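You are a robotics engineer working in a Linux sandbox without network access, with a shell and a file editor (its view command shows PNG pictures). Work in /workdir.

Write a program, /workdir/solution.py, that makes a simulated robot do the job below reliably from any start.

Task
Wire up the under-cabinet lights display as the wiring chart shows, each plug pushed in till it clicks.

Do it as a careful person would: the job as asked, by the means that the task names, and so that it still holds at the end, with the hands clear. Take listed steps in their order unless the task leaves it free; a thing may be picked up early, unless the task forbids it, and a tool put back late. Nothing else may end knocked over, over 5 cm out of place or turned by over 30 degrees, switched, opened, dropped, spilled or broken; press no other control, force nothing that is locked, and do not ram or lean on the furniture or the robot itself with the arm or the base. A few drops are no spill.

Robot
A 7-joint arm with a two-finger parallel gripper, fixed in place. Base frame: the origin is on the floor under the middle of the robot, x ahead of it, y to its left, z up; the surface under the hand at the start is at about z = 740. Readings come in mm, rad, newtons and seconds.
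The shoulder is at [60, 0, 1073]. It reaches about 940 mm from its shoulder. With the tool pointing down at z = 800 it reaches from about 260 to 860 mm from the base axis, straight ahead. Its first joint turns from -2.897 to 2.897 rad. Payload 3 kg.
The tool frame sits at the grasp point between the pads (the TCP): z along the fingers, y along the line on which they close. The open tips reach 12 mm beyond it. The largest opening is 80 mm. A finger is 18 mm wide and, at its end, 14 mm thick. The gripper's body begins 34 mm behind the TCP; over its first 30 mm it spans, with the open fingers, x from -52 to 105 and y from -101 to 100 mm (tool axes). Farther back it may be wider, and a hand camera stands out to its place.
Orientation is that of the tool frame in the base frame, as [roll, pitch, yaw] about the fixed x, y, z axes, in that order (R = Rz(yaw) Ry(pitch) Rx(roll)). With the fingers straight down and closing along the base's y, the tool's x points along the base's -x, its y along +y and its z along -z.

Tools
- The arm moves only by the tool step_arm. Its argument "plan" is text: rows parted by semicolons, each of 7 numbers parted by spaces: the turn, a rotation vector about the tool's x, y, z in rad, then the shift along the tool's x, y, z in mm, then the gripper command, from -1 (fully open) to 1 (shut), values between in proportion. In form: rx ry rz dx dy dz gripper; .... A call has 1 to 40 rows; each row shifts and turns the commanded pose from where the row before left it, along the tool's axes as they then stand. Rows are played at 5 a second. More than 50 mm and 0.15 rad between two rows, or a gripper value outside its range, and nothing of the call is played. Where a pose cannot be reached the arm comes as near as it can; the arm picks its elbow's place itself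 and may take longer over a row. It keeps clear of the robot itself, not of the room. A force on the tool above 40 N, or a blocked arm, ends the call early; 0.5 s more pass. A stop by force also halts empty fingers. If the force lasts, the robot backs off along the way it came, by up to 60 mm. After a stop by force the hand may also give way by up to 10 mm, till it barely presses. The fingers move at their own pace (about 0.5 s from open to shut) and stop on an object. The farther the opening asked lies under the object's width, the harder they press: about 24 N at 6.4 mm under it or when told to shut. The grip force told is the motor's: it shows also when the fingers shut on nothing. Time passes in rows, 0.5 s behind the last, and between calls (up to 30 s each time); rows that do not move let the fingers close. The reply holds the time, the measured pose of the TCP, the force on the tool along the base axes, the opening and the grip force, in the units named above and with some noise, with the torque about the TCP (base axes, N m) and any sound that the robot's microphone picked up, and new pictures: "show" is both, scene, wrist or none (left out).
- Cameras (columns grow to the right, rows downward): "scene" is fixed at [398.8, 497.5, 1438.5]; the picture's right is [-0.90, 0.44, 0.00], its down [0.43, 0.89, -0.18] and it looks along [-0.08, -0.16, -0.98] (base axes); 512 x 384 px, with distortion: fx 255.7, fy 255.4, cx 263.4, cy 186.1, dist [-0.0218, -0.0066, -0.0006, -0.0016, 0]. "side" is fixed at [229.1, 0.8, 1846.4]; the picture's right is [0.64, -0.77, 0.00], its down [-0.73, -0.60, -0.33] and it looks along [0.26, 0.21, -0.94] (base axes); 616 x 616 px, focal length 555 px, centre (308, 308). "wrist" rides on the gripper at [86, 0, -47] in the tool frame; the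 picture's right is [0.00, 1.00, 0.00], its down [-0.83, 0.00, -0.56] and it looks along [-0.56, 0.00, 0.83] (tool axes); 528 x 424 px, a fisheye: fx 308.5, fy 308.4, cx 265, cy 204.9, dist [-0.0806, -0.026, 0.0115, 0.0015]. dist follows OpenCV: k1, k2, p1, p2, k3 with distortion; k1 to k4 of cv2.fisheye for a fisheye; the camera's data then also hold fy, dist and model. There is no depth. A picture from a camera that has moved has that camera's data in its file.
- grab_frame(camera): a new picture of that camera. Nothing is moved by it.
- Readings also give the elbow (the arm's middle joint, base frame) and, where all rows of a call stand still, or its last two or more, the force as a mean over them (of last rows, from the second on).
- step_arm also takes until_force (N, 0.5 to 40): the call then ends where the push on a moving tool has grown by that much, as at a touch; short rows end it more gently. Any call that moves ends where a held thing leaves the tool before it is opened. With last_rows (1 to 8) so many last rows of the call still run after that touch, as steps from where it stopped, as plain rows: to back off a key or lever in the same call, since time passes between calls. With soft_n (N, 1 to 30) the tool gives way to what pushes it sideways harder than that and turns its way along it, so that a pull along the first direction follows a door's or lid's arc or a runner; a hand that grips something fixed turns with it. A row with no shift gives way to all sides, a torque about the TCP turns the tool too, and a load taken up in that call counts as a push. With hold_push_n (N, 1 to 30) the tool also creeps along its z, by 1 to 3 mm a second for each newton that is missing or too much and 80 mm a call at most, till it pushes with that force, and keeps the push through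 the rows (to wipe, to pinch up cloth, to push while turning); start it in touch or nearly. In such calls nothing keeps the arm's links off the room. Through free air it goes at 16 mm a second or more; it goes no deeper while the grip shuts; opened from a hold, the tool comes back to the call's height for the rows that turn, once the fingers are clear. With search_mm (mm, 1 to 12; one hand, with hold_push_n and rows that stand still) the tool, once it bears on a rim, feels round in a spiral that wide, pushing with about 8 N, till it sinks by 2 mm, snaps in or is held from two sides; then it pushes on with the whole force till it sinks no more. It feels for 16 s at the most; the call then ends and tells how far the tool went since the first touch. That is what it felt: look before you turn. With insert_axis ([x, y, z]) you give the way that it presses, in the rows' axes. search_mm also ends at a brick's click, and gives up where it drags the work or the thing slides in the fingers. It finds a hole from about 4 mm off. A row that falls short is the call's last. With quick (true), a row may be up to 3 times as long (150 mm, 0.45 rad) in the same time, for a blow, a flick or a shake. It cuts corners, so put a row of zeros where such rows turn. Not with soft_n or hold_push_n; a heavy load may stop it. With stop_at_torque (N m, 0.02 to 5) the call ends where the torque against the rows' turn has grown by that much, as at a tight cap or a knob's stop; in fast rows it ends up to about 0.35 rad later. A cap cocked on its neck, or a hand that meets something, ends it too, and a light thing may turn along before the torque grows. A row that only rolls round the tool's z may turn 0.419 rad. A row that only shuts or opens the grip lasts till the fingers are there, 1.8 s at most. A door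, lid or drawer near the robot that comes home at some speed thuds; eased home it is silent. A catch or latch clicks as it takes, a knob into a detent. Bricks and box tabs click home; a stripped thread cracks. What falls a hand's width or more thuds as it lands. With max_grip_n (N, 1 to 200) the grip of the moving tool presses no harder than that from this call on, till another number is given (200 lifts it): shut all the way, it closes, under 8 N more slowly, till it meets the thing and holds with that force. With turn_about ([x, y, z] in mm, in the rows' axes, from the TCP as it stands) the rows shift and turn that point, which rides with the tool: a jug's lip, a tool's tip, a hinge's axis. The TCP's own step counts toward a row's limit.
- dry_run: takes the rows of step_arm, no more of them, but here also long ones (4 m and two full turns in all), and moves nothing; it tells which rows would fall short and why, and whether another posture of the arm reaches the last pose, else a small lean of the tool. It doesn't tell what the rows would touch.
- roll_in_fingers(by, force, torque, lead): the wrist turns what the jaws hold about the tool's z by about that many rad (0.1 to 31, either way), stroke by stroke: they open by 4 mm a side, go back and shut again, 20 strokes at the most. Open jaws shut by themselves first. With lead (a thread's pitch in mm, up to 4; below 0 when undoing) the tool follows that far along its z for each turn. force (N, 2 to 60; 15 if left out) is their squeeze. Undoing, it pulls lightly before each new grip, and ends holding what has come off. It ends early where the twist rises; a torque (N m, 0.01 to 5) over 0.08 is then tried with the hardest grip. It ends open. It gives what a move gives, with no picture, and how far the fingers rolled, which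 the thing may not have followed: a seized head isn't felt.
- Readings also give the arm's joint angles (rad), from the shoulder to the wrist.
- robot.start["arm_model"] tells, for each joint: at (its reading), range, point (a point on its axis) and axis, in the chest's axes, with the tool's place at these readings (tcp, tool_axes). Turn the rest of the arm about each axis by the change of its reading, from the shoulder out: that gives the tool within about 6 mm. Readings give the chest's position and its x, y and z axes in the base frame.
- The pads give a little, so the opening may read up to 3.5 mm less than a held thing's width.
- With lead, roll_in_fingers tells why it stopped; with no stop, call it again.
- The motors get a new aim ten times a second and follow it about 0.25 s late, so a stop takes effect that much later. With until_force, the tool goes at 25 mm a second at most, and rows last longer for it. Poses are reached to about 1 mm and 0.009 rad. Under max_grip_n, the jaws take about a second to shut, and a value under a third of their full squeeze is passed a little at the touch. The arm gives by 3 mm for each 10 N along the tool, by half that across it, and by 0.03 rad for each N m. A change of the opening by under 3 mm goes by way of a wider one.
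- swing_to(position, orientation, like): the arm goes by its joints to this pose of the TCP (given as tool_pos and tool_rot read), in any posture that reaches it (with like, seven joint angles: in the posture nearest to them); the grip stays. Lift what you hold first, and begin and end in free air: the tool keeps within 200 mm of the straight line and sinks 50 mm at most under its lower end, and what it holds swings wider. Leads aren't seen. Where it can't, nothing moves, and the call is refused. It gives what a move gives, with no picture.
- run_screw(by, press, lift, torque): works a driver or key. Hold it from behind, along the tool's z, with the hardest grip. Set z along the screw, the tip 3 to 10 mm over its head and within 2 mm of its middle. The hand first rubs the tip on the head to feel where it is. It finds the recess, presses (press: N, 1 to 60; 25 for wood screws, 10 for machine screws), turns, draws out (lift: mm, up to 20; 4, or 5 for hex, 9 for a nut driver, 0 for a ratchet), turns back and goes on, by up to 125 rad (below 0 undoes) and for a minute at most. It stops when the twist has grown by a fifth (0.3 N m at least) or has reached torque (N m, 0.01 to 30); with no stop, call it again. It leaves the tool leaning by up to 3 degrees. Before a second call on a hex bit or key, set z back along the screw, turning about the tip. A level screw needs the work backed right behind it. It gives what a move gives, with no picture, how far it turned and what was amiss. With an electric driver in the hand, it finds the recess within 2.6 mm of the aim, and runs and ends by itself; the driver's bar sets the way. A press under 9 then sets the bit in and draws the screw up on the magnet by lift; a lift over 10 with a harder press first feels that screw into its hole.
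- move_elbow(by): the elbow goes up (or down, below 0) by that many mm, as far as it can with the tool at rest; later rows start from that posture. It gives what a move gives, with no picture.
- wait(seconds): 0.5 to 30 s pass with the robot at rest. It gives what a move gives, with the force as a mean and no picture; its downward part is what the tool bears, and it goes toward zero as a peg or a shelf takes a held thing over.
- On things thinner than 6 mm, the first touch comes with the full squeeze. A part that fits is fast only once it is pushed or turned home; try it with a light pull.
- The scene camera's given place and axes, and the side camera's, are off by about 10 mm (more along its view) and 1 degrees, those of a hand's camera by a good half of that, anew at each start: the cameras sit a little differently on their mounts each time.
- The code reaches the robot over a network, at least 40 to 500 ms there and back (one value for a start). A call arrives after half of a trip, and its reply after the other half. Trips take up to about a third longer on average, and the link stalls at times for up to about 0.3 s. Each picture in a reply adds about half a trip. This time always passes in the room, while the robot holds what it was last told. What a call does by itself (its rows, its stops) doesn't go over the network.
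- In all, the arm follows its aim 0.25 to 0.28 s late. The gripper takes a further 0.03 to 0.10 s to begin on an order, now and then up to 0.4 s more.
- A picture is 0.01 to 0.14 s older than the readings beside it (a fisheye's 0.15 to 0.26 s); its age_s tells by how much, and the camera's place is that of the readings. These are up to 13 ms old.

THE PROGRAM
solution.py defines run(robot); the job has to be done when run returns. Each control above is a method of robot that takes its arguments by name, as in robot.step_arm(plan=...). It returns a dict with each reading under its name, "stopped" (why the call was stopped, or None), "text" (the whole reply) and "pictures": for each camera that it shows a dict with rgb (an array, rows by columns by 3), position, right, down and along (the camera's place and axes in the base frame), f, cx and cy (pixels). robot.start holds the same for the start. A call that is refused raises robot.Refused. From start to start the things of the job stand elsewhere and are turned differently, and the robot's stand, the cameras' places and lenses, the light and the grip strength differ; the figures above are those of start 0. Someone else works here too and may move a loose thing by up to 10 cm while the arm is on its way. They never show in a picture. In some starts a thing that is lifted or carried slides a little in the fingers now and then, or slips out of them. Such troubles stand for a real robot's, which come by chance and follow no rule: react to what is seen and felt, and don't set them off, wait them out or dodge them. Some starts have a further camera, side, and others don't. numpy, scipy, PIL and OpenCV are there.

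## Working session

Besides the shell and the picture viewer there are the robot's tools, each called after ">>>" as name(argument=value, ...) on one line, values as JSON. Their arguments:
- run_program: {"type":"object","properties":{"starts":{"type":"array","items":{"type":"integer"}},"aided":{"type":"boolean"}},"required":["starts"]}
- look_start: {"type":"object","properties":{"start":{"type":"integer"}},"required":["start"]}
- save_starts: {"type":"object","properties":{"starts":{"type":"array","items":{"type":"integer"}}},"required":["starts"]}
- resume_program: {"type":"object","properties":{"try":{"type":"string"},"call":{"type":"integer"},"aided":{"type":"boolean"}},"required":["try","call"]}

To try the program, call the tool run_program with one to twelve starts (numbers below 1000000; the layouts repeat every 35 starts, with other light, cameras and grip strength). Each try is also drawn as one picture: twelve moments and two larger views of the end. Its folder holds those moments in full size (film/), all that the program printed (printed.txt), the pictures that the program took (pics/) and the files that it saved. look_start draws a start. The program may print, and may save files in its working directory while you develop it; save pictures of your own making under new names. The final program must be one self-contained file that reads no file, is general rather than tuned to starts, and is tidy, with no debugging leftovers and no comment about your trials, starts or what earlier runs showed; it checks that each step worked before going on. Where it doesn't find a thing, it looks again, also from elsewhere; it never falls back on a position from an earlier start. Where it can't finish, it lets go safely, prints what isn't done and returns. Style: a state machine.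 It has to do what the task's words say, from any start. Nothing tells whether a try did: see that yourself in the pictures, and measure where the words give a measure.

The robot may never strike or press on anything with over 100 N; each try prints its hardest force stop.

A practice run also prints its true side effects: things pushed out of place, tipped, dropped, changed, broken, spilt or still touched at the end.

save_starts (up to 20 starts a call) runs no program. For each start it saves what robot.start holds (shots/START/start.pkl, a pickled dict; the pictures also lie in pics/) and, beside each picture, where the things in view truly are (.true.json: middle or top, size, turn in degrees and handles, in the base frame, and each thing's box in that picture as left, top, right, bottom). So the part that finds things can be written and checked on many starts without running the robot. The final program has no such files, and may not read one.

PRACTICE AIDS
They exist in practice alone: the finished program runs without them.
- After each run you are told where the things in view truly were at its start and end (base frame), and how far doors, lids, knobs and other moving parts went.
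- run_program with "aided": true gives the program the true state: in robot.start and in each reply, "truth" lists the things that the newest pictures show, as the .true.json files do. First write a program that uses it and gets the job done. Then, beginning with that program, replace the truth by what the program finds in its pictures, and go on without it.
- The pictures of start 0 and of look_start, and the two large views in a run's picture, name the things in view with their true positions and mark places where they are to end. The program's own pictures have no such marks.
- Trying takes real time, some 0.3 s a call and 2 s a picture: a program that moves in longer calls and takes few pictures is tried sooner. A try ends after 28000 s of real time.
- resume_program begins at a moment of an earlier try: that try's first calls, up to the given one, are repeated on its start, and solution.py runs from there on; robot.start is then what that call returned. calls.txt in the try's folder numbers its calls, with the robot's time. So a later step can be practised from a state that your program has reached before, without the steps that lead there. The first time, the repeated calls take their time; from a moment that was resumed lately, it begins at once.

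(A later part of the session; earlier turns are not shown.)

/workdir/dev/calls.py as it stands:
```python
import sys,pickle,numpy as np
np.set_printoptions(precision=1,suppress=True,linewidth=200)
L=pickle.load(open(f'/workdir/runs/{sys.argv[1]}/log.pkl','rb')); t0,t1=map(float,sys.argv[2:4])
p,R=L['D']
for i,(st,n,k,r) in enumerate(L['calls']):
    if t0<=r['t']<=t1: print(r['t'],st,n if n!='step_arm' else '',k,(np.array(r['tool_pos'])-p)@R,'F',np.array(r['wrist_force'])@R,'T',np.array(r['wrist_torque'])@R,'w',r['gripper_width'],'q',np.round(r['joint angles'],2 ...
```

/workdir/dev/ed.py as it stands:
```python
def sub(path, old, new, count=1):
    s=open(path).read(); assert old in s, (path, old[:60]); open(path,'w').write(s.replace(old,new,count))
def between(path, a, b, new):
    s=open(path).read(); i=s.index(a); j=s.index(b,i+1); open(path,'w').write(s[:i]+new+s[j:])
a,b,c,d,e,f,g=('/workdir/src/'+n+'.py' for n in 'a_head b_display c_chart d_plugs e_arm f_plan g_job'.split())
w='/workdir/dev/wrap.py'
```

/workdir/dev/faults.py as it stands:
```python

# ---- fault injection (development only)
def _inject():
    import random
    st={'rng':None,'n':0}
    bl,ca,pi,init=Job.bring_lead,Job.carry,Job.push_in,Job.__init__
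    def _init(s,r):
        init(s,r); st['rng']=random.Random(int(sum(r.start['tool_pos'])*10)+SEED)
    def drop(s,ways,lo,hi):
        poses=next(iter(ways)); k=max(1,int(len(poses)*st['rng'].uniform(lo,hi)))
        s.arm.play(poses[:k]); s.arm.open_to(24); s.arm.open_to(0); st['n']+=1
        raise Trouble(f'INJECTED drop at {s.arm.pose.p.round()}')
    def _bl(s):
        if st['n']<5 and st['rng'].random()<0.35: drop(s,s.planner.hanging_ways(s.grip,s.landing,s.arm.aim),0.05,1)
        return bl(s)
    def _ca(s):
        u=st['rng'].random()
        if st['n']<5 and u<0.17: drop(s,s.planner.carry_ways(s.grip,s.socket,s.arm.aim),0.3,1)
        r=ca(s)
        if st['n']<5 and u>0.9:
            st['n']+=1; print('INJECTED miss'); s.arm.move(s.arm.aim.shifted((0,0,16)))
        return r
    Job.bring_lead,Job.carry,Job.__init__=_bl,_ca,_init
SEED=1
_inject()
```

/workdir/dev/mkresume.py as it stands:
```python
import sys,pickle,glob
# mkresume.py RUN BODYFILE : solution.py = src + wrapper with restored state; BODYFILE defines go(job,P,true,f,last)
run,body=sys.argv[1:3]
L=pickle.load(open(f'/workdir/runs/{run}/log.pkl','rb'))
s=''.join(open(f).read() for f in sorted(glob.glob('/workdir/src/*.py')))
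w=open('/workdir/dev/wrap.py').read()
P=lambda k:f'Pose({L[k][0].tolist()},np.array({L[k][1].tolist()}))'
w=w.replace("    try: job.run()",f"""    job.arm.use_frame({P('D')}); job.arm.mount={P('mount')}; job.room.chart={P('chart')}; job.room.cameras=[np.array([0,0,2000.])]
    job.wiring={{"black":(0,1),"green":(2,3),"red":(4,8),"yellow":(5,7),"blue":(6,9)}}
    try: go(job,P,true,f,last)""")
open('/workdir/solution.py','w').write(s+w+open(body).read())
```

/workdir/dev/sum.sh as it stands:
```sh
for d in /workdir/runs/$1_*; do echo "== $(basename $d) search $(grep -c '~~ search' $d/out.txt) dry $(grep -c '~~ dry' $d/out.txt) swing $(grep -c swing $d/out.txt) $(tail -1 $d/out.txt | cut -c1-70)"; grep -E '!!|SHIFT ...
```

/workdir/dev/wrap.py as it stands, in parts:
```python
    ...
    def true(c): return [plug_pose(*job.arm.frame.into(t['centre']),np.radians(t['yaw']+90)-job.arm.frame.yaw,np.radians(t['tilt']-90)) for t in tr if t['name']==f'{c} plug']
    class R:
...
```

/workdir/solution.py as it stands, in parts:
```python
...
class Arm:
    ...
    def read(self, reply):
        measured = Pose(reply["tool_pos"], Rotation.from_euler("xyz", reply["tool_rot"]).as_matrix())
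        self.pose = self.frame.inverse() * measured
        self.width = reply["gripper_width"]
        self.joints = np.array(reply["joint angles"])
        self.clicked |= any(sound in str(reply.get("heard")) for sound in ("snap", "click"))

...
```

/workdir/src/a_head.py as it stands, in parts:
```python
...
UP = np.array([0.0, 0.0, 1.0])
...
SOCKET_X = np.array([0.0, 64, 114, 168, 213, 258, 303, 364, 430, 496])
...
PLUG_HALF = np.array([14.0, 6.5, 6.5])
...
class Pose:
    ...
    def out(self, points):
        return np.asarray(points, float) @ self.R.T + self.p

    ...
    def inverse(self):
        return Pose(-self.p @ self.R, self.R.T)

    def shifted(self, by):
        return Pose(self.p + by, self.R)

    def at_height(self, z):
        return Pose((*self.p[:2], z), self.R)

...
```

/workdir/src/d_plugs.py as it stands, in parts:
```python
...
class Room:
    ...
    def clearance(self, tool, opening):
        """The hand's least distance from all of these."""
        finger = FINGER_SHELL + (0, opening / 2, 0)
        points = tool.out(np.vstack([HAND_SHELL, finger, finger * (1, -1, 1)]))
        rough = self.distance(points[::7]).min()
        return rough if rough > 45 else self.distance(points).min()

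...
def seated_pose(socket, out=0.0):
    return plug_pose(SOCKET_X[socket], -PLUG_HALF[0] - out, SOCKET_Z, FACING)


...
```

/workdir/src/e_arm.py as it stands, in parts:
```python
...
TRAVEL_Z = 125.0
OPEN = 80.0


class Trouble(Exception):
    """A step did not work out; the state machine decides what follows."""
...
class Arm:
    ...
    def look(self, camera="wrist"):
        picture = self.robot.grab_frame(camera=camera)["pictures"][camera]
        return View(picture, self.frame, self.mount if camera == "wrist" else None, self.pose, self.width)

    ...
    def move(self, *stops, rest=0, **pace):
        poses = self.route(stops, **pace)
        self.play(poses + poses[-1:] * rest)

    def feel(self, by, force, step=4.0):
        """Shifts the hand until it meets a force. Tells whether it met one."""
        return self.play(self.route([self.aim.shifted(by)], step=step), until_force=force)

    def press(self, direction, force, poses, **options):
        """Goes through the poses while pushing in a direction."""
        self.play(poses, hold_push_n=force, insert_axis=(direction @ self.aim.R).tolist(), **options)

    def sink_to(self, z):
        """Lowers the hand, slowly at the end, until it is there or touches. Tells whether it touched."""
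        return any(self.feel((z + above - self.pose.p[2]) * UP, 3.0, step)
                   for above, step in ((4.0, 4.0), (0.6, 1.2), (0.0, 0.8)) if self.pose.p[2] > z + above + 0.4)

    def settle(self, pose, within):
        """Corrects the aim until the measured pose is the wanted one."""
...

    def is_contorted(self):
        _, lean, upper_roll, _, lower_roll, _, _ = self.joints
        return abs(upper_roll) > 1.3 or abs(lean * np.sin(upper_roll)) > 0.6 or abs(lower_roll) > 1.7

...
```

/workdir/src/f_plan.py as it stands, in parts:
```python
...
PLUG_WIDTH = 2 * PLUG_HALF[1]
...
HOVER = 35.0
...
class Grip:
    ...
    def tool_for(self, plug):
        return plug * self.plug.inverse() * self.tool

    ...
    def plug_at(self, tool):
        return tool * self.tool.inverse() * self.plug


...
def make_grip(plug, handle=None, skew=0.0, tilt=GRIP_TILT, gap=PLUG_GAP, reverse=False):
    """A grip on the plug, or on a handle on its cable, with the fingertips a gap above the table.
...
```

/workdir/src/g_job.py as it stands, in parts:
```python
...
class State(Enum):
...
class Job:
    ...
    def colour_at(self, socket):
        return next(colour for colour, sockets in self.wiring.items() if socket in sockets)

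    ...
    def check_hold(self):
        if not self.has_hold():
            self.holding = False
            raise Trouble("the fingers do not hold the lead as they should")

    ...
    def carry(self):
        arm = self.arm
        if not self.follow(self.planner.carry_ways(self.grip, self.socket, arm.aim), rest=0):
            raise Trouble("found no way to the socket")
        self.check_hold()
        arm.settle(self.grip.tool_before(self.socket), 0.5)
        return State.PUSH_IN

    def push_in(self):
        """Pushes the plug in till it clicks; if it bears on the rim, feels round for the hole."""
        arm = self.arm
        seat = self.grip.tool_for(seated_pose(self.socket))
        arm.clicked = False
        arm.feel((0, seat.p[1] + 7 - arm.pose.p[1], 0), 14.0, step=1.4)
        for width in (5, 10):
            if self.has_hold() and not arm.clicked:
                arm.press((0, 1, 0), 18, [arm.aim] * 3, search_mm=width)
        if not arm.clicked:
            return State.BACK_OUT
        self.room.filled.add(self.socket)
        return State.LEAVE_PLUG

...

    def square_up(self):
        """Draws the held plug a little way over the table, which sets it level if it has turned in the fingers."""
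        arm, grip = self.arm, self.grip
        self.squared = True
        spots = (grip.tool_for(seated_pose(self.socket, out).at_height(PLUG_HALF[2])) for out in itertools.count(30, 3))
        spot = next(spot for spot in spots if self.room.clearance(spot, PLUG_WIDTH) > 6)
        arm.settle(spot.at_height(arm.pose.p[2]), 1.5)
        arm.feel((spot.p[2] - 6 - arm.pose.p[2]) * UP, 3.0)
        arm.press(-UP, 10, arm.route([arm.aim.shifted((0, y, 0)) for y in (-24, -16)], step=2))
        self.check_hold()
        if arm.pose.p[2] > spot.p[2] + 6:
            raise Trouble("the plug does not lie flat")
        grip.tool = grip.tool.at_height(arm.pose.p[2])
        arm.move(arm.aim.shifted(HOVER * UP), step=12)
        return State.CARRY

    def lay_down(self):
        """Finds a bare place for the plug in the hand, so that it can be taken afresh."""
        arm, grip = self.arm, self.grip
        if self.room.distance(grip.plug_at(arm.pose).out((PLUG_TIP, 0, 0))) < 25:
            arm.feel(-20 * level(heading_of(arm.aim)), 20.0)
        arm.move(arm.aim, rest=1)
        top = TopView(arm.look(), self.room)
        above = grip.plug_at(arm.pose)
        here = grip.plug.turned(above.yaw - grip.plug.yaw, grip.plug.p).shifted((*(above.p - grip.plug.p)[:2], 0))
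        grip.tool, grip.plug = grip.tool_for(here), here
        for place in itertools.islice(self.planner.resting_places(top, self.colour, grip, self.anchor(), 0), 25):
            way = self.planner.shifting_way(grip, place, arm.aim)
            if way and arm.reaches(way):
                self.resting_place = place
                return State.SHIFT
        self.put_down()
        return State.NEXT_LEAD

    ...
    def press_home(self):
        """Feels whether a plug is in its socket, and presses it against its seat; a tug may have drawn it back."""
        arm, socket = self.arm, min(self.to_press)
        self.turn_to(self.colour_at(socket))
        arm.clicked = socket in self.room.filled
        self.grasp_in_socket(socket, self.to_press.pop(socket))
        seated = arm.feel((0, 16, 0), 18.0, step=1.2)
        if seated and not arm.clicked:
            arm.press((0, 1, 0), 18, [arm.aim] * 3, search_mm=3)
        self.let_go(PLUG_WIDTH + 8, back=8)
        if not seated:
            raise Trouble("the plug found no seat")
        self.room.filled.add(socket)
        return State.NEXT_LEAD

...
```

>>> run_program(starts=[44,51,57,43], aided=true)

```text
start 44: the program ran to its end; ended at 908 s after 524 calls; force stops 0; side effects: none; picture: runs/024_start44/film.png
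truly, at the start (base frame, mm): black lead middle [420.0, 227.0, 743.0]; black plug middle [387.0, 123.0, 746.0], turned 143.0 degrees; black plug middle [329.0, 166.0, 746.0], turned 143.0 degrees; green lead middle [611.0, 346.0, 743.0]; green plug middle [630.0, 238.0, 746.0], turned 171.0 degrees; green plug middle [559.0, 250.0, 746.0], turned 171.0 degrees; red lead middle [656.0, -516.0, 743.0]; red plug middle [574.0, -444.0, 746.0], turned 30.0 degrees; red plug middle [636.0, -408.0, 746.0], turned 30.0 degrees; yellow lead middle [332.0, 364.0, 743.0]; yellow plug middle [356.0, 257.0, 746.0], turned 173.0 degrees; yellow plug middle [285.0, 266.0, 746.0], turned 173.0 degrees; blue lead middle [447.0, -480.0, 743.0]; blue plug middle [379.0, -395.0, 746.0], turned 19.0 degrees; blue plug middle [447.0, -371.0, 746.0], turned 19.0 degrees
truly, at the end (base frame, mm): black lead middle [366.0, 143.0, 763.0]; black plug middle [466.0, 175.0, 785.0], turned -90.0 degrees; black plug middle [466.0, 112.0, 785.0], turned -91.0 degrees; green lead middle [366.0, 37.0, 763.0]; green plug middle [466.0, 62.0, 785.0], turned -90.0 degrees; green plug middle [466.0, 8.0, 785.0], turned -90.0 degrees; red lead middle [382.0, -146.0, 762.0]; red plug middle [466.0, -37.0, 785.0], turned -90.0 degrees; red plug middle [466.0, -254.0, 785.0], turned -90.0 degrees; yellow lead middle [368.0, -136.0, 762.0]; yellow plug middle [466.0, -82.0, 784.0], turned -90.0 degrees; yellow plug middle [465.0, -188.0, 786.0], turned -90.0 degrees; blue lead middle [377.0, -223.0, 761.0]; blue plug middle [466.0, -127.0, 785.0], turned -90.0 degrees; blue plug middle [466.0, -320.0, 785.0], turned -90.0 degrees; wiring chart middle [712.0, -133.0, 873.0], turned -95.0 degrees

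start 51: the program ran to its end; ended at 960 s after 639 calls; force stops 0; side effects: none; picture: runs/024_start51/film.png
truly, at the start (base frame, mm): black lead middle [384.0, 186.0, 743.0]; black plug middle [380.0, 86.0, 746.0], turned 158.0 degrees; black plug middle [313.0, 113.0, 746.0], turned 158.0 degrees; green lead middle [653.0, 253.0, 743.0]; green plug middle [674.0, 146.0, 746.0], turned 172.0 degrees; green plug middle [603.0, 156.0, 746.0], turned 172.0 degrees; red lead middle [513.0, -593.0, 743.0]; red plug middle [488.0, -487.0, 746.0], turned -6.0 degrees; red plug middle [559.0, -494.0, 746.0], turned -6.0 degrees; yellow lead middle [473.0, 322.0, 743.0]; yellow plug middle [448.0, 215.0, 747.0], turned 148.0 degrees; yellow plug middle [387.0, 254.0, 747.0], turned 148.0 degrees; blue lead middle [313.0, -523.0, 743.0]; blue plug middle [299.0, -415.0, 746.0], turned -12.0 degrees; blue plug middle [369.0, -430.0, 746.0], turned -12.0 degrees
truly, at the end (base frame, mm): black lead middle [375.0, 97.0, 762.0]; black plug middle [466.0, 125.0, 785.0], turned -90.0 degrees; black plug middle [465.0, 62.0, 784.0], turned -91.0 degrees; green lead middle [366.0, -16.0, 764.0]; green plug middle [466.0, 12.0, 784.0], turned -91.0 degrees; green plug middle [466.0, -42.0, 786.0], turned -90.0 degrees; red lead middle [382.0, -197.0, 762.0]; red plug middle [466.0, -87.0, 785.0], turned -90.0 degrees; red plug middle [466.0, -304.0, 785.0], turned -90.0 degrees; yellow lead middle [367.0, -185.0, 762.0]; yellow plug middle [466.0, -132.0, 785.0], turned -90.0 degrees; yellow plug middle [466.0, -238.0, 785.0], turned -90.0 degrees; blue lead middle [377.0, -273.0, 763.0]; blue plug middle [466.0, -177.0, 786.0], turned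 -90.0 degrees; blue plug middle [466.0, -370.0, 785.0], turned -90.0 degrees; wiring chart middle [723.0, -214.0, 873.0], turned -101.0 degrees

start 57: the program ran to its end; ended at 1924 s after 1131 calls; force stops 0; side effects: none; picture: runs/024_start57/film.png
truly, at the start (base frame, mm): black lead middle [535.0, 337.0, 744.0]; black plug middle [565.0, 232.0, 746.0], turned 177.0 degrees; black plug middle [493.0, 236.0, 746.0], turned 177.0 degrees; green lead middle [572.0, 339.0, 743.0]; green plug middle [604.0, 234.0, 746.0], turned 178.0 degrees; green plug middle [532.0, 237.0, 746.0], turned 178.0 degrees; red lead middle [530.0, -596.0, 743.0]; red plug middle [512.0, -488.0, 746.0], turned -10.0 degrees; red plug middle [583.0, -500.0, 746.0], turned -10.0 degrees; yellow lead middle [335.0, 243.0, 743.0]; yellow plug middle [370.0, 139.0, 746.0], turned 179.0 degrees; yellow plug middle [298.0, 140.0, 746.0], turned 179.0 degrees; blue lead middle [375.0, -488.0, 743.0]; blue plug middle [336.0, -387.0, 746.0], turned 1.0 degrees; blue plug middle [408.0, -385.0, 746.0], turned 1.0 degrees; wiring chart middle [704.0, -17.0, 873.0], turned -91.0 degrees
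truly, at the end (base frame, mm): black lead middle [368.0, 91.0, 759.0]; black plug middle [466.0, 125.0, 784.0], turned -90.0 degrees; black plug middle [466.0, 61.0, 785.0], turned -89.0 degrees; green lead middle [378.0, 0.0, 763.0]; green plug middle [465.0, -42.0, 784.0], turned -90.0 degrees; green plug middle [466.0, 11.0, 785.0], turned -90.0 degrees; red lead middle [381.0, -197.0, 761.0]; red plug middle [466.0, -87.0, 785.0], turned -90.0 degrees; red plug middle [466.0, -304.0, 784.0], turned -90.0 degrees; yellow lead middle [367.0, -186.0, 762.0]; yellow plug middle [466.0, -132.0, 785.0], turned -90.0 degrees; yellow plug middle [466.0, -238.0, 785.0], turned -90.0 degrees; blue lead middle [376.0, -272.0, 763.0]; blue plug middle [466.0, -177.0, 784.0], turned -90.0 degrees; blue plug middle [466.0, -370.0, 785.0], turned -90.0 degrees; wiring chart middle [704.0, -17.0, 873.0], turned -91.0 degrees

start 43: the program ran to its end; ended at 1163 s after 719 calls; force stops 0; side effects: none; picture: runs/024_start43/film.png
truly, at the start (base frame, mm): black lead middle [394.0, 347.0, 743.0]; black plug middle [421.0, 241.0, 746.0], turned 175.0 degrees; black plug middle [349.0, 247.0, 746.0], turned 175.0 degrees; green lead middle [601.0, 270.0, 743.0]; green plug middle [655.0, 175.0, 746.0], turned -170.0 degrees; green plug middle [584.0, 162.0, 746.0], turned -170.0 degrees; red lead middle [561.0, -580.0, 743.0]; red plug middle [514.0, -482.0, 746.0], turned 6.0 degrees; red plug middle [586.0, -474.0, 746.0], turned 6.0 degrees; yellow lead middle [319.0, 190.0, 743.0]; yellow plug middle [340.0, 76.0, 746.0], turned 156.0 degrees; yellow plug middle [274.0, 105.0, 746.0], turned 156.0 degrees; blue lead middle [370.0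, -569.0, 743.0]; blue plug middle [304.0, -482.0, 746.0], turned 18.0 degrees; blue plug middle [372.0, -460.0, 746.0], turned 18.0 degrees
truly, at the end (base frame, mm): black lead middle [316.0, 93.0, 763.0]; black plug middle [416.0, 125.0, 786.0], turned -90.0 degrees; black plug middle [416.0, 61.0, 784.0], turned -90.0 degrees; green lead middle [316.0, -13.0, 763.0]; green plug middle [416.0, 11.0, 785.0], turned -90.0 degrees; green plug middle [416.0, -42.0, 785.0], turned -90.0 degrees; red lead middle [342.0, -213.0, 761.0]; red plug middle [416.0, -87.0, 785.0], turned -89.0 degrees; red plug middle [416.0, -304.0, 785.0], turned -90.0 degrees; yellow lead middle [321.0, -206.0, 763.0]; yellow plug middle [416.0, -132.0, 785.0], turned -90.0 degrees; yellow plug middle [416.0, -238.0, 785.0], turned -89.0 degrees; blue lead middle [328.0, -278.0, 761.0]; blue plug middle [415.0, -177.0, 784.0], turned -90.0 degrees; blue plug middle [416.0, -370.0, 785.0], turned -90.0 degrees; wiring chart middle [711.0, -126.0, 873.0], turned -74.0 degrees
```

```bash
cd /workdir; bash dev/sum.sh 024 110 22
```

```text
== 024_start43 search 9 dry 27 swing 7 !! Done: all leads are plugged in as the chart shows.
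!! TAKE: the plug is no longer where it was seen
417 v45 back_out w 12 inhand (3 0 1|0 12)
426 v45 square_up 
477 v49 choose_shift yellow->5 None skew -0.30 tilt -0.30 z 16 cost 3 SHIFT th 13 at [191 -85 16.7] to (165 -8
505 v52 choose_shift yellow->5 None skew -0.55 tilt -0.00 z 14 cost 4 SHIFT th 13 at [166 -78 14.6] to (311 -7
!! TAKE: the hand met something on its way down
561 v57 choose_shift yellow->5 None skew -0.30 tilt 0.30 z 19 cost 23 SHIFT th 13 at [306 -77. 19.1] to (412 -
!! TAKE: the hand met something on its way down
 ~~ heard pop
627 v62 unplug 
674 v66 choose_shift yellow->5 None skew -0.55 tilt -0.30 z 16 cost 3 SHIFT th 13 at [ 172 -100 16.7] to (254 
== 024_start44 search 6 dry 0 swing 3 !! Done: all leads are plugged in as the chart shows.
306 v34 back_out w 11 inhand (-3 -0 -13|3 -60)
314 v34 square_up FAILED blue at (497 -79 29|-90 -7) 11 [(303 -13 44|90 1), (497 -72 11|90 -25)]
!! SQUARE_UP: the plug does not lie flat
316 v35 lay_down 
== 024_start51 search 16 dry 0 swing 3 !! Done: all leads are plugged in as the chart shows.
165 v23 back_out w 12 inhand (-1 0 -6|-0 -17)
172 v23 square_up FAILED red at (213 -69 23|-90 -8) 12 [(214 -67 8|90 -12), (431 -14 44|89 1)]
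!! SQUARE_UP: the plug does not lie flat
173 v24 lay_down 
569 v61 back_out w 11 inhand (2 0 -4|-1 -10)
579 v61 square_up 
606 v63 back_out w 11 inhand (2 -0 0|-0 -9)
608 v64 lay_down 
662 v68 back_out w 11 inhand (-0 -0 -2|-1 -7)
754 v76 back_out w 12 inhand (4 0 0|0 10)
763 v76 square_up 
== 024_start57 search 35 dry 0 swing 11 !! Done: all leads are plugged in as the chart shows.
212 v30 back_out w 12 inhand (-2 -0 0|0 9)
221 v30 square_up 
290 v36 back_out w 12 inhand (-6 -0 -3|0 20)
298 v36 square_up FAILED blue at (497 -79 23|-90 -6) 12 [(302 -14 44|90 3), (497 -83 11|90 20)]
!! SQUARE_UP: the plug does not lie flat
299 v37 lay_down 
474 v53 back_out w 12 inhand (5 0 2|0 16)
482 v53 square_up 
526 v55 back_out w 12 inhand (5 -0 3|0 16)
529 v56 lay_down 
678 v69 back_out w 12 inhand (-1 0 -2|0 -13)
687 v69 square_up 
717 v71 back_out w 12 inhand (-1 0 2|-0 -13)
719 v72 lay_down 
813 v76 back_out w 11 inhand (4 -0 -6|0 -32)
820 v76 square_up FAILED black at (64 -74 25|-90 -3) 11 [(-38 -104 6|123 0), (64 -67 12|90 -26)]
!! SQUARE_UP: the plug does not lie flat
821 v77 lay_down 
930 v83 back_out w 12 inhand (-1 0 -4|0 -24)
938 v83 square_up FAILED green at (114 -79 24|-90 -8) 12 [(114 -77 11|90 -22), (192 -69 6|81 0)]
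!! SQUARE_UP: the plug does not lie flat
939 v84 lay_down 
```

```bash
cd /workdir; python3 dev/calls.py 024_start57 474 483 | sed -E "s/ q \[.*\]//; s/, 'insert_axis.*\]\}/}/" | cut -c1-150;  python3 dev/calls.py 024_start57 930 939 | sed -E "s/ q \[.*\]//; s/, 'insert_axis.*\]\}/}/" | cut -c1-150; grep -E '^[0-9]+ (47[3-5]|9(29|30))\.' runs/024_start57/calls.txt; s(){ tr -s ' ' | sed -E "s/ (q )?\[[-0-9. ]+\]$//; s/\.[0-9]([ |)])/\1/g; s/'//g; s/\[[0-9]+s\] //" | cut -c1-130; };  grep -B6 -E '^(474|678|930) ' runs/024_start57/out.txt | grep -v sank| s
```

```text
474.2 back_out  {'until_force': 6.0} [258.  -50.7  46.8] F [0.3 0.  0.7] T [-0.  0.  0.] w 12.3 
475.1 square_up  {} [257.6 -51.9  46.9] F [0.5 0.  0. ] T [-0.  0.  0.] w 12.3 
477.5 square_up  {'until_force': 3.0} [257.7 -52.6  18.1] F [-0.6 -2.2  4.1] T [-0.  0.  0.] w 12.3 stopped in row 9: the force on the tool changed by
481.3 square_up  {'hold_push_n': 10} [258.9 -70.3  18.2] F [ 1.  -2.9  9.2] T [-0.1  0.  -0. ] w 12.3 
482.5 square_up  {} [257.6 -68.7  49.7] F [-0.3 -0.2 -0.7] T [-0.  0.  0.] w 12.3 
930.9 square_up  {} [113.4 -63.8  58.2] F [ 0.7 -0.6 -0.4] T [ 0.1 -0.  -0. ] w 12.3 
931.7 square_up  {} [114.4 -62.4  58.9] F [ 0.  -0.1  0.1] T [-0.  0. -0.] w 12.3 
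934.4 square_up  {'until_force': 3.0} [114.1 -62.3  24.8] F [-0.4 -0.8  1. ] T [-0. -0.  0.] w 12.3 stopped in row 11: the force on the tool changed b
938.2 square_up  {'hold_push_n': 10} [114.5 -79.4  24.9] F [-0.8 -4.7 11.1] T [0. 0. 0.] w 12.3 
285 474.2 s step_arm
286 474.3 s grab_frame
287 475.1 s step_arm
499 929.5 s step_arm
500 929.6 s grab_frame
501 930.9 s step_arm
437 v51 take w 12 inhand (5 0 2|0 17)
444 v52 carry w 12 inhand (5 -0 2|0 17)
 ~~ search 5 [3.9, 1.2, -7.2] None
 ~~ search 10 [0.2, -0.9, -0.8] None
471 v52 push_in [(258 -18 39|92 16), (363 -13 45|90 0)]
474 v53 back_out w 12 inhand (5 0 2|0 16)
--
641 v67 bring_lead 
646 v68 carry w 12 inhand (-0 0 -2|-1 -14)
 ~~ search 5 [0.2, 1.8, 5.2] None
 ~~ search 10 [4.4, -1.9, 3.8] None
674 v68 push_in [(-44 -121 6|135 0), (63 -19 51|89 -14)]
678 v69 back_out w 12 inhand (-1 0 -2|0 -13)
--
864 v81 take w 12 inhand (-1 -0 -3|0 -23)
883 v81 bring_lead 
888 v82 carry w 12 inhand (-1 0 -4|-0 -23)
 ~~ search 5 [0.2, 4.6, 3.2] None
 ~~ search 10 [0.2, 5.9, 1.4] None
926 v82 push_in [(104 -21 44|90 -24), (192 -68 6|72 0)]
930 v83 back_out w 12 inhand (-1 0 -4|0 -24)
```

```bash
cd /workdir; PYTHONPATH=dev python3 - <<'E'
from ed import *
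between(g,'    def square_up(','    def lay_down(','''    def square_up(self):
        """Presses the loosely held plug on the table, which sets it level if it has turned in the fingers."""
        arm, grip = self.arm, self.grip
        self.squared = True
        spots = (grip.tool_for(seated_pose(self.socket, out).at_height(PLUG_HALF[2])) for out in itertools.count(30, 3))
        spot = next(spot for spot in spots if self.room.clearance(spot, PLUG_WIDTH) > 6)
        arm.settle(spot.at_height(arm.pose.p[2]), 1.5)
        arm.feel((spot.p[2] - 6 - arm.pose.p[2]) * UP, 3.0)
        arm.squeeze(LOOSE_GRIP)
        arm.feel((0, -15, -25), 11.0, step=1.0)
        arm.squeeze(FULL_GRIP)
        self.check_hold()
        if arm.pose.p[2] > spot.p[2] + 6:
            raise Trouble("the plug does not lie flat")
        grip.tool = grip.tool.at_height(arm.pose.p[2])
        arm.move(arm.aim.shifted(HOVER * UP), step=12)
        return State.CARRY

''')
sub(e,'''    def is_contorted(''','''    def squeeze(self, force):
        self.play([self.aim] * 3, max_grip_n=force)

    def is_contorted(''')
sub(e,"OPEN = 80.0\n","OPEN = 80.0\nLOOSE_GRIP, FULL_GRIP = 6.0, 200.0\n")
between(e,'    def press(','    def sink_to(','''    def search(self, direction, force, width):
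        """Pushes in a direction and feels round for a hole."""
        self.play([self.aim] * 3, hold_push_n=force, search_mm=width, insert_axis=(direction @ self.aim.R).tolist())

''')
sub(g,"arm.press((0, 1, 0), 18, [arm.aim] * 3, search_mm=width)","arm.search((0, 1, 0), 18.0, width)")
sub(g,"arm.press((0, 1, 0), 18, [arm.aim] * 3, search_mm=3)","arm.search((0, 1, 0), 18.0, 3)")
E
cat > dev/r3.py <<'E'
def go(job,P,true,f,last):
    arm=job.arm; arm.opening=0; job.socket=int(np.argmin(abs(SOCKET_X-arm.pose.p[0]))); job.colour=job.colour_at(job.socket)
    job.grip=make_grip(seated_pose(job.socket,50).at_height(6.5),tilt=np.arcsin(-arm.pose.R[2,0])); job.holding=True
    pl=arm.play
    def play(p,**k):
        r=pl(p,**k); arm.look(); t=min(true(job.colour),key=lambda p:np.linalg.norm(p.p-arm.pose.p))
        P('##',list(k),f(arm.pose),last[0]['wrist_force'],arm.width,last[0]['gripper_force'],f(t),f(job.grip.plug_at(arm.pose).inverse()*t)); return r
    arm.play=play
    job.square_up(); arm.play=pl; job.carry(); P(job.push_in())
E
python3 dev/mkresume.py 024_start57 dev/r3.py
```

```text
(no output)
```

>>> resume_program(try="024_start57", call=285, aided=true)

```text
start 57: the program ran to its end; ended at 495 s after 19 calls; force stops 0; side effects: cl yellow pluga is still touched; picture: runs/025_start57/film.png
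truly, at the start (base frame, mm): black lead middle [535.0, 337.0, 744.0]; black plug middle [565.0, 232.0, 746.0], turned 177.0 degrees; black plug middle [493.0, 236.0, 746.0], turned 177.0 degrees; green lead middle [572.0, 339.0, 743.0]; green plug middle [604.0, 234.0, 746.0], turned 178.0 degrees; green plug middle [532.0, 237.0, 746.0], turned 178.0 degrees; red lead middle [530.0, -596.0, 743.0]; red plug middle [512.0, -488.0, 746.0], turned -10.0 degrees; red plug middle [583.0, -500.0, 746.0], turned -10.0 degrees; yellow lead middle [335.0, 243.0, 743.0]; yellow plug middle [370.0, 139.0, 746.0], turned 179.0 degrees; yellow plug middle [298.0, 140.0, 746.0], turned 179.0 degrees; blue lead middle [375.0, -488.0, 743.0]; blue plug middle [336.0, -387.0, 746.0], turned 1.0 degrees; blue plug middle [408.0, -385.0, 746.0], turned 1.0 degrees; wiring chart middle [704.0, -17.0, 873.0], turned -91.0 degrees
truly, at the end (base frame, mm): black lead middle [535.0, 337.0, 744.0]; black plug middle [565.0, 232.0, 746.0], turned 177.0 degrees; black plug middle [493.0, 236.0, 746.0], turned 177.0 degrees; green lead middle [572.0, 339.0, 743.0]; green plug middle [604.0, 234.0, 746.0], turned 178.0 degrees; green plug middle [532.0, 237.0, 746.0], turned 178.0 degrees; red lead middle [381.0, -196.0, 762.0]; red plug middle [466.0, -87.0, 785.0], turned -90.0 degrees; red plug middle [466.0, -304.0, 785.0], turned -90.0 degrees; yellow lead middle [367.0, -187.0, 762.0]; yellow plug middle [465.0, -132.0, 784.0], turned -90.0 degrees; yellow plug middle [466.0, -238.0, 785.0], turned -90.0 degrees; blue lead middle [375.0, -273.0, 764.0]; blue plug middle [465.0, -177.0, 784.0], turned -89.0 degrees; blue plug middle [466.0, -370.0, 785.0], turned -90.0 degrees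; wiring chart middle [704.0, -17.0, 873.0], turned -91.0 degrees
```

>>> resume_program(try="024_start57", call=499, aided=true)

```text
start 57: the program ran to its end; ended at 951 s after 18 calls; force stops 0; side effects: cl green pluga is still touched; picture: runs/026_start57/film.png
truly, at the start (base frame, mm): black lead middle [535.0, 337.0, 744.0]; black plug middle [565.0, 232.0, 746.0], turned 177.0 degrees; black plug middle [493.0, 236.0, 746.0], turned 177.0 degrees; green lead middle [572.0, 339.0, 743.0]; green plug middle [604.0, 234.0, 746.0], turned 178.0 degrees; green plug middle [532.0, 237.0, 746.0], turned 178.0 degrees; red lead middle [530.0, -596.0, 743.0]; red plug middle [512.0, -488.0, 746.0], turned -10.0 degrees; red plug middle [583.0, -500.0, 746.0], turned -10.0 degrees; yellow lead middle [335.0, 243.0, 743.0]; yellow plug middle [370.0, 139.0, 746.0], turned 179.0 degrees; yellow plug middle [298.0, 140.0, 746.0], turned 179.0 degrees; blue lead middle [375.0, -488.0, 743.0]; blue plug middle [336.0, -387.0, 746.0], turned 1.0 degrees; blue plug middle [408.0, -385.0, 746.0], turned 1.0 degrees; wiring chart middle [704.0, -17.0, 873.0], turned -91.0 degrees
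truly, at the end (base frame, mm): black lead middle [301.0, 74.0, 745.0]; black plug middle [376.0, 164.0, 746.0], turned -57.0 degrees; black plug middle [412.0, 59.0, 750.0], turned -75.0 degrees; green lead middle [346.0, -3.0, 753.0]; green plug middle [466.0, 11.0, 785.0], turned -90.0 degrees; green plug middle [416.0, -71.0, 746.0], turned -102.0 degrees; red lead middle [381.0, -196.0, 761.0]; red plug middle [466.0, -87.0, 785.0], turned -90.0 degrees; yellow lead middle [367.0, -188.0, 762.0]; yellow plug middle [466.0, -132.0, 784.0], turned -90.0 degrees; blue lead middle [376.0, -273.0, 764.0]; blue plug middle [465.0, -177.0, 784.0], turned -89.0 degrees; blue plug middle [466.0, -370.0, 785.0], turned -90.0 degrees; wiring chart middle [704.0, -17.0, 873.0], turned -91.0 degrees
```

```bash
cd /workdir; cat runs/025*/out.txt runs/026*/out.txt | cut -c1-170
```

```text
## [] (257.9 -50.2 46.9|-90 -19) [0.7, 0.2, -0.5] 12.1 31.4 (258.1 -39.8 39.1|90 16) (4.8 -0.2 2.5|0 16)
## ['until_force'] (257.7 -50.3 18.2|-90 -19) [-0.6, 0.7, 0.0] 12.1 30.4 (257.1 -39.8 10.1|90 16) (4.9 0.6 2.3|0 16)
## ['max_grip_n'] (258.2 -50.9 18.3|-90 -19) [0.3, 0.4, 0.8] 12.6 8.0 (258.1 -39.8 10.1|90 16) (5.5 0.1 2.2|0 16)
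## ['until_force'] (257.7 -53.6 14.6|-90 -19) [-0.6, -0.2, 1.8] 13.1 5.3 (257.1 -41.8 8.1|90 6) (6.2 0.6 3.8|0 6)
## ['max_grip_n'] (258.5 -52.5 14.7|-90 -19) [0.0, 0.5, -1.1] 12.2 30.8 (258.1 -40.8 8.1|90 6) (6.2 0.4 3.7|0 6)
## [] (257.6 -52.9 49.5|-90 -19) [0.0, 1.2, -1.0] 12.2 30.8 (258.1 -40.8 43.1|90 6) (6.5 -0.5 1.8|0 6)
484 v5 square_up [0s] 
489 v5 carry [0s] w 12.2 inhand (6.5 0.1 1.6|0 6) q [ 0.3  0.3 -0.5  2.6  1.9  0.2 -2. ]
   ~~ stopped in row 3: it sank and bears again, or is held from two sides; the commanded pose i
   ~~ search 5 [5.5, -0.1, 0.2] snap
495 v5 push_in [0s] ['(257.0 -14.8 44.1|90 3)', '(363.0 -13.6 45.1|90 0)']
State.LEAVE_PLUG
## [] (113.9 -53.9 58.4|-90 -7) [0.0, 0.6, -1.2] 12.1 31.2 (114.1 -51.9 45.1|90 -24) (-1.0 -0.3 -4.2|-0 -24)
## ['until_force'] (113.1 -54.1 25.1|-90 -7) [-0.9, 0.3, 2.2] 12.1 30.8 (113.1 -52.9 12.1|90 -24) (-1.8 -0.1 -3.9|-0 -24)
## ['max_grip_n'] (113.1 -54.2 25.2|-90 -7) [0.2, 0.3, 0.2] 12.6 8.0 (113.1 -52.9 12.1|90 -24) (-1.7 -0.1 -4.0|-0 -24)
## ['until_force'] (112.8 -60.5 14.3|-90 -7) [0.0, -0.2, 0.7] 12.7 6.7 (113.1 -56.9 7.1|90 0) (0.5 -0.3 1.8|0 -0)
## ['max_grip_n'] (112.1 -60.0 14.4|-90 -7) [-0.7, 1.0, 0.6] 12.2 31.3 (112.1 -55.9 7.1|90 0) (1.0 -0.0 1.7|0 -0)
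## [] (112.6 -59.6 49.1|-90 -7) [0.8, -0.2, 0.0] 12.2 30.6 (113.1 -55.9 41.1|90 0) (0.6 -0.5 -0.1|0 -0)
942 v5 square_up [0s] 
946 v5 carry [0s] w 12.2 inhand (0.8 -0.2 0.3|0 -1) q [ 0.6  0.3 -0.3  2.7  0.9  0.1 -0.7]
951 v5 push_in [0s] ['(114.0 -13.9 45.1|90 0)', '(196.1 -63.8 6.1|78 0)']
State.LEAVE_PLUG
```

```bash
cd /workdir; cat > dev/land2.py <<'E'
import sys,re,glob
from collections import defaultdict
R=defaultdict(list)
for r in sys.argv[1].split(','):
  for f in sorted(glob.glob(f'/workdir/runs/{r}_*/out.txt')):
    st=int(f.split('start')[1].split('/')[0])%35; L=None; ok=False
    for l in open(f):
        m=re.search(r'choose_grip \[.*?\] (\w+)->(\d) \((-?1), (-?\d+), (-?\d+)\)',l)
        if m: L=m.groups(); ok=False
        if 'INJECTED' in l or 'back_out' in l or 'FAILED' in l: L=None
        if ' push_in [' in l: ok=True
        m=re.search(r'find_plug \[.*?\] (\w+) \((\S+) (\S+) \S+\|(\S+) ',l)
        if m and L and ok:
            if m[1]==L[0]: R[L].append(f'{st}:{float(m[2]):.0f},{float(m[3]):.0f}|{m[4]}')
            L=None
for k in sorted(R):
    if k[0] in sys.argv[2]: print(*k,':',*R[k])
E
python3 dev/land2.py 015,018,022,023,024 yellow,blue
```

```text
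blue 6 1 398 -117 : 25:410,-116|49
blue 6 1 478 -117 : 22:484,-134|26 23:444,-114|43 24:447,-112|44 28:484,-133|28 29:483,-125|32 30:478,-132|31 33:482,-130|30 31:466,-132|31 15:476,-130|31 2:453,-115|43 8:469,-112|39 14:485,-132|27 20:435,-100|51 26:477,-124|33 3:463,-114|39 9:471,-138|29 11:487,-129|29 8:456,-97|47
blue 9 -1 401 -117 : 32:402,-98|123
yellow 7 -1 129 -117 : 23:170,-116|148 24:161,-95|145 15:153,-114|151 9:144,-125|157
yellow 7 -1 149 -117 : 22:161,-140|157 25:149,-135|158 16:180,-115|144 16:179,-115|145 22:154,-146|161
yellow 7 -1 149 -90 : 8:210,-74|116
yellow 7 -1 169 -117 : 28:211,-128|143 29:173,-104|141 30:181,-129|147 2:169,-117|147 20:182,-125|146 26:188,-116|143 3:169,-125|148
yellow 7 -1 209 -117 : 32:214,-121|141
yellow 7 1 579 -117 : 33:580,-128|22 31:460,-146|164 14:562,-118|30 9:554,-116|33
```

```bash
cd /workdir; cat src/*.py dev/faults.py dev/wrap.py > solution.py; python3 -c "import ast;ast.parse(open('solution.py').read())"
```

```text
(no output)
```

>>> run_program(starts=[24,31,8,4,32], aided=true)

```text
start 24: the program ran to its end; ended at 1064 s after 730 calls; force stops 0; side effects: cl red pluga on the floor; cl red plugb on the floor; picture: runs/027_start24/film.png
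truly, at the start (base frame, mm): black lead middle [428.0, 328.0, 743.0]; black plug middle [441.0, 271.0, 746.0], turned -146.0 degrees; black plug middle [382.0, 231.0, 746.0], turned -146.0 degrees; green lead middle [721.0, 436.0, 743.0]; green plug middle [774.0, 340.0, 746.0], turned -170.0 degrees; green plug middle [703.0, 328.0, 746.0], turned -170.0 degrees; red lead middle [499.0, -450.0, 743.0]; red plug middle [513.0, -342.0, 746.0], turned -27.0 degrees; red plug middle [578.0, -374.0, 746.0], turned -27.0 degrees; yellow lead middle [417.0, 491.0, 743.0]; yellow plug middle [435.0, 383.0, 746.0], turned 170.0 degrees; yellow plug middle [364.0, 395.0, 746.0], turned 170.0 degrees; blue lead middle [429.0, -262.0, 743.0]; blue plug middle [353.0, -185.0, 746.0], turned 25.0 degrees; blue plug middle [418.0, -154.0, 746.0], turned 25.0 degrees
truly, at the end (base frame, mm): black lead middle [459.0, 297.0, 764.0]; black plug middle [516.0, 275.0, 785.0], turned -90.0 degrees; black plug middle [516.0, 211.0, 785.0], turned -90.0 degrees; green lead middle [416.0, 135.0, 763.0]; green plug middle [516.0, 161.0, 785.0], turned -90.0 degrees; green plug middle [516.0, 108.0, 785.0], turned -90.0 degrees; red lead middle [330.0, 9.0, 3.0]; red plug middle [290.0, -87.0, 6.0], turned 142.0 degrees; red plug middle [267.0, -71.0, 8.0], turned 158.0 degrees; yellow lead middle [417.0, -36.0, 763.0]; yellow plug middle [516.0, 18.0, 785.0], turned -90.0 degrees; yellow plug middle [516.0, -88.0, 785.0], turned -90.0 degrees; blue lead middle [427.0, -124.0, 762.0]; blue plug middle [516.0, -27.0, 785.0], turned -90.0 degrees; blue plug middle [516.0, -220.0, 785.0], turned -90.0 degrees; wiring chart middle [781.0, 45.0, 873.0], turned -100.0 degrees

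start 31: the program ran to its end; ended at 1026 s after 571 calls; force stops 0; side effects: none; picture: runs/027_start31/film.png
truly, at the start (base frame, mm): black lead middle [395.0, 306.0, 743.0]; black plug middle [449.0, 211.0, 746.0], turned -169.0 degrees; black plug middle [378.0, 198.0, 746.0], turned -169.0 degrees; green lead middle [606.0, 264.0, 743.0]; green plug middle [645.0, 162.0, 746.0], turned -178.0 degrees; green plug middle [573.0, 160.0, 746.0], turned -178.0 degrees; red lead middle [558.0, -590.0, 743.0]; red plug middle [539.0, -483.0, 746.0], turned -9.0 degrees; red plug middle [610.0, -495.0, 746.0], turned -9.0 degrees; yellow lead middle [271.0, 136.0, 743.0]; yellow plug middle [317.0, 36.0, 746.0], turned -175.0 degrees; yellow plug middle [245.0, 30.0, 746.0], turned -175.0 degrees; blue lead middle [345.0, -501.0, 743.0]; blue plug middle [318.0, -395.0, 746.0], turned -5.0 degrees; blue plug middle [390.0, -402.0, 746.0], turned -5.0 degrees; wiring chart middle [662.0, -224.0, 873.0], turned -91.0 degrees
truly, at the end (base frame, mm): black lead middle [316.0, 41.0, 763.0]; black plug middle [416.0, 75.0, 785.0], turned -90.0 degrees; black plug middle [416.0, 11.0, 785.0], turned -90.0 degrees; green lead middle [316.0, -68.0, 763.0]; green plug middle [416.0, -39.0, 785.0], turned -90.0 degrees; green plug middle [416.0, -92.0, 785.0], turned -90.0 degrees; red lead middle [332.0, -246.0, 761.0]; red plug middle [416.0, -137.0, 785.0], turned -89.0 degrees; red plug middle [416.0, -354.0, 785.0], turned -89.0 degrees; yellow lead middle [329.0, -234.0, 765.0]; yellow plug middle [416.0, -288.0, 785.0], turned -90.0 degrees; yellow plug middle [416.0, -182.0, 785.0], turned -90.0 degrees; blue lead middle [327.0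, -324.0, 762.0]; blue plug middle [416.0, -227.0, 785.0], turned -90.0 degrees; blue plug middle [416.0, -420.0, 785.0], turned -90.0 degrees; wiring chart middle [662.0, -224.0, 873.0], turned -91.0 degrees

start 8: the program ran to its end; ended at 1284 s after 678 calls; force stops 0; side effects: none; picture: runs/027_start8/film.png
truly, at the start (base frame, mm): black lead middle [394.0, 347.0, 743.0]; black plug middle [421.0, 241.0, 746.0], turned 175.0 degrees; black plug middle [349.0, 247.0, 746.0], turned 175.0 degrees; green lead middle [601.0, 270.0, 743.0]; green plug middle [655.0, 175.0, 746.0], turned -170.0 degrees; green plug middle [584.0, 162.0, 746.0], turned -170.0 degrees; red lead middle [561.0, -580.0, 743.0]; red plug middle [514.0, -482.0, 746.0], turned 6.0 degrees; red plug middle [586.0, -474.0, 746.0], turned 6.0 degrees; yellow lead middle [319.0, 190.0, 743.0]; yellow plug middle [340.0, 76.0, 746.0], turned 156.0 degrees; yellow plug middle [274.0, 105.0, 746.0], turned 156.0 degrees; blue lead middle [370.0, -569.0, 743.0]; blue plug middle [304.0, -482.0, 746.0], turned 18.0 degrees; blue plug middle [372.0, -460.0, 746.0], turned 18.0 degrees
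truly, at the end (base frame, mm): black lead middle [316.0, 93.0, 763.0]; black plug middle [416.0, 125.0, 784.0], turned -90.0 degrees; black plug middle [416.0, 62.0, 785.0], turned -90.0 degrees; green lead middle [316.0, -17.0, 764.0]; green plug middle [416.0, 12.0, 785.0], turned -91.0 degrees; green plug middle [415.0, -42.0, 786.0], turned -90.0 degrees; red lead middle [332.0, -195.0, 762.0]; red plug middle [416.0, -87.0, 785.0], turned -90.0 degrees; red plug middle [416.0, -304.0, 785.0], turned -91.0 degrees; yellow lead middle [330.0, -172.0, 766.0]; yellow plug middle [416.0, -238.0, 785.0], turned -90.0 degrees; yellow plug middle [416.0, -132.0, 785.0], turned -91.0 degrees; blue lead middle [327.0, -270.0, 762.0]; blue plug middle [416.0, -177.0, 785.0], turned -90.0 degrees; blue plug middle [416.0, -370.0, 785.0], turned -90.0 degrees; wiring chart middle [711.0, -126.0, 873.0], turned -74.0 degrees

start 4: the program ran to its end; ended at 1199 s after 692 calls; force stops 0; side effects: cl yellow pluga on the floor; picture: runs/027_start4/film.png
truly, at the start (base frame, mm): black lead middle [419.0, 379.0, 743.0]; black plug middle [480.0, 289.0, 746.0], turned -165.0 degrees; black plug middle [411.0, 270.0, 746.0], turned -165.0 degrees; green lead middle [588.0, 332.0, 743.0]; green plug middle [667.0, 257.0, 746.0], turned -153.0 degrees; green plug middle [603.0, 224.0, 746.0], turned -153.0 degrees; red lead middle [612.0, -541.0, 743.0]; red plug middle [600.0, -433.0, 746.0], turned -13.0 degrees; red plug middle [670.0, -449.0, 746.0], turned -13.0 degrees; yellow lead middle [361.0, 291.0, 743.0]; yellow plug middle [386.0, 180.0, 746.0], turned 166.0 degrees; yellow plug middle [316.0, 198.0, 746.0], turned 166.0 degrees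; blue lead middle [334.0, -393.0, 743.0]; blue plug middle [346.0, -285.0, 746.0], turned -26.0 degrees; blue plug middle [411.0, -316.0, 746.0], turned -26.0 degrees
truly, at the end (base frame, mm): black lead middle [366.0, 144.0, 763.0]; black plug middle [466.0, 175.0, 785.0], turned -90.0 degrees; black plug middle [466.0, 112.0, 785.0], turned -90.0 degrees; green lead middle [366.0, 33.0, 762.0]; green plug middle [466.0, 62.0, 785.0], turned -90.0 degrees; green plug middle [466.0, 8.0, 785.0], turned -90.0 degrees; red lead middle [382.0, -146.0, 762.0]; red plug middle [466.0, -37.0, 785.0], turned -90.0 degrees; red plug middle [466.0, -254.0, 785.0], turned -90.0 degrees; yellow lead middle [183.0, 75.0, 51.0]; yellow plug middle [243.0, 173.0, 9.0], turned -172.0 degrees; yellow plug middle [74.0, 155.0, 52.0], turned -134.0 degrees; blue lead middle [377.0, -223.0, 762.0]; blue plug middle [466.0, -127.0, 785.0], turned -90.0 degrees; blue plug middle [466.0, -320.0, 785.0], turned -90.0 degrees; wiring chart middle [769.0, -183.0, 873.0], turned -85.0 degrees

start 32: the program ran to its end; ended at 2044 s after 1418 calls; force stops 0; side effects: none; picture: runs/027_start32/film.png
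truly, at the start (base frame, mm): black lead middle [528.0, 309.0, 744.0]; black plug middle [563.0, 206.0, 746.0], turned -180.0 degrees; black plug middle [492.0, 205.0, 747.0], turned 179.0 degrees; green lead middle [547.0, 328.0, 743.0]; green plug middle [594.0, 228.0, 746.0], turned -172.0 degrees; green plug middle [522.0, 222.0, 746.0], turned -178.0 degrees; red lead middle [359.0, -523.0, 743.0]; red plug middle [325.0, -419.0, 746.0], turned -1.0 degrees; red plug middle [397.0, -420.0, 746.0], turned -1.0 degrees; yellow lead middle [457.0, 268.0, 743.0]; yellow plug middle [430.0, 162.0, 746.0], turned 146.0 degrees; yellow plug middle [370.0, 202.0, 746.0], turned 146.0 degrees; blue lead middle [391.0, -591.0, 744.0]; blue plug middle [355.0, -488.0, 747.0], turned 0.0 degrees; blue plug middle [427.0, -489.0, 746.0], turned 0.0 degrees; wiring chart middle [691.0, -102.0, 873.0], turned -80.0 degrees
truly, at the end (base frame, mm): black lead middle [366.0, 40.0, 763.0]; black plug middle [466.0, 75.0, 785.0], turned -90.0 degrees; black plug middle [465.0, 12.0, 784.0], turned -90.0 degrees; green lead middle [366.0, -63.0, 762.0]; green plug middle [466.0, -38.0, 784.0], turned -90.0 degrees; green plug middle [466.0, -92.0, 785.0], turned -90.0 degrees; red lead middle [380.0, -245.0, 763.0]; red plug middle [465.0, -137.0, 784.0], turned -90.0 degrees; red plug middle [466.0, -354.0, 786.0], turned -90.0 degrees; yellow lead middle [489.0, -192.0, 810.0]; yellow plug middle [428.0, -101.0, 757.0], turned 24.0 degrees; yellow plug middle [490.0, -107.0, 824.0], turned 40.0 degrees; blue lead middle [377.0, -325.0, 761.0]; blue plug middle [465.0, -227.0, 784.0], turned -90.0 degrees; blue plug middle [466.0, -420.0, 785.0], turned -90.0 degrees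; wiring chart middle [691.0, -102.0, 873.0], turned -80.0 degrees
```

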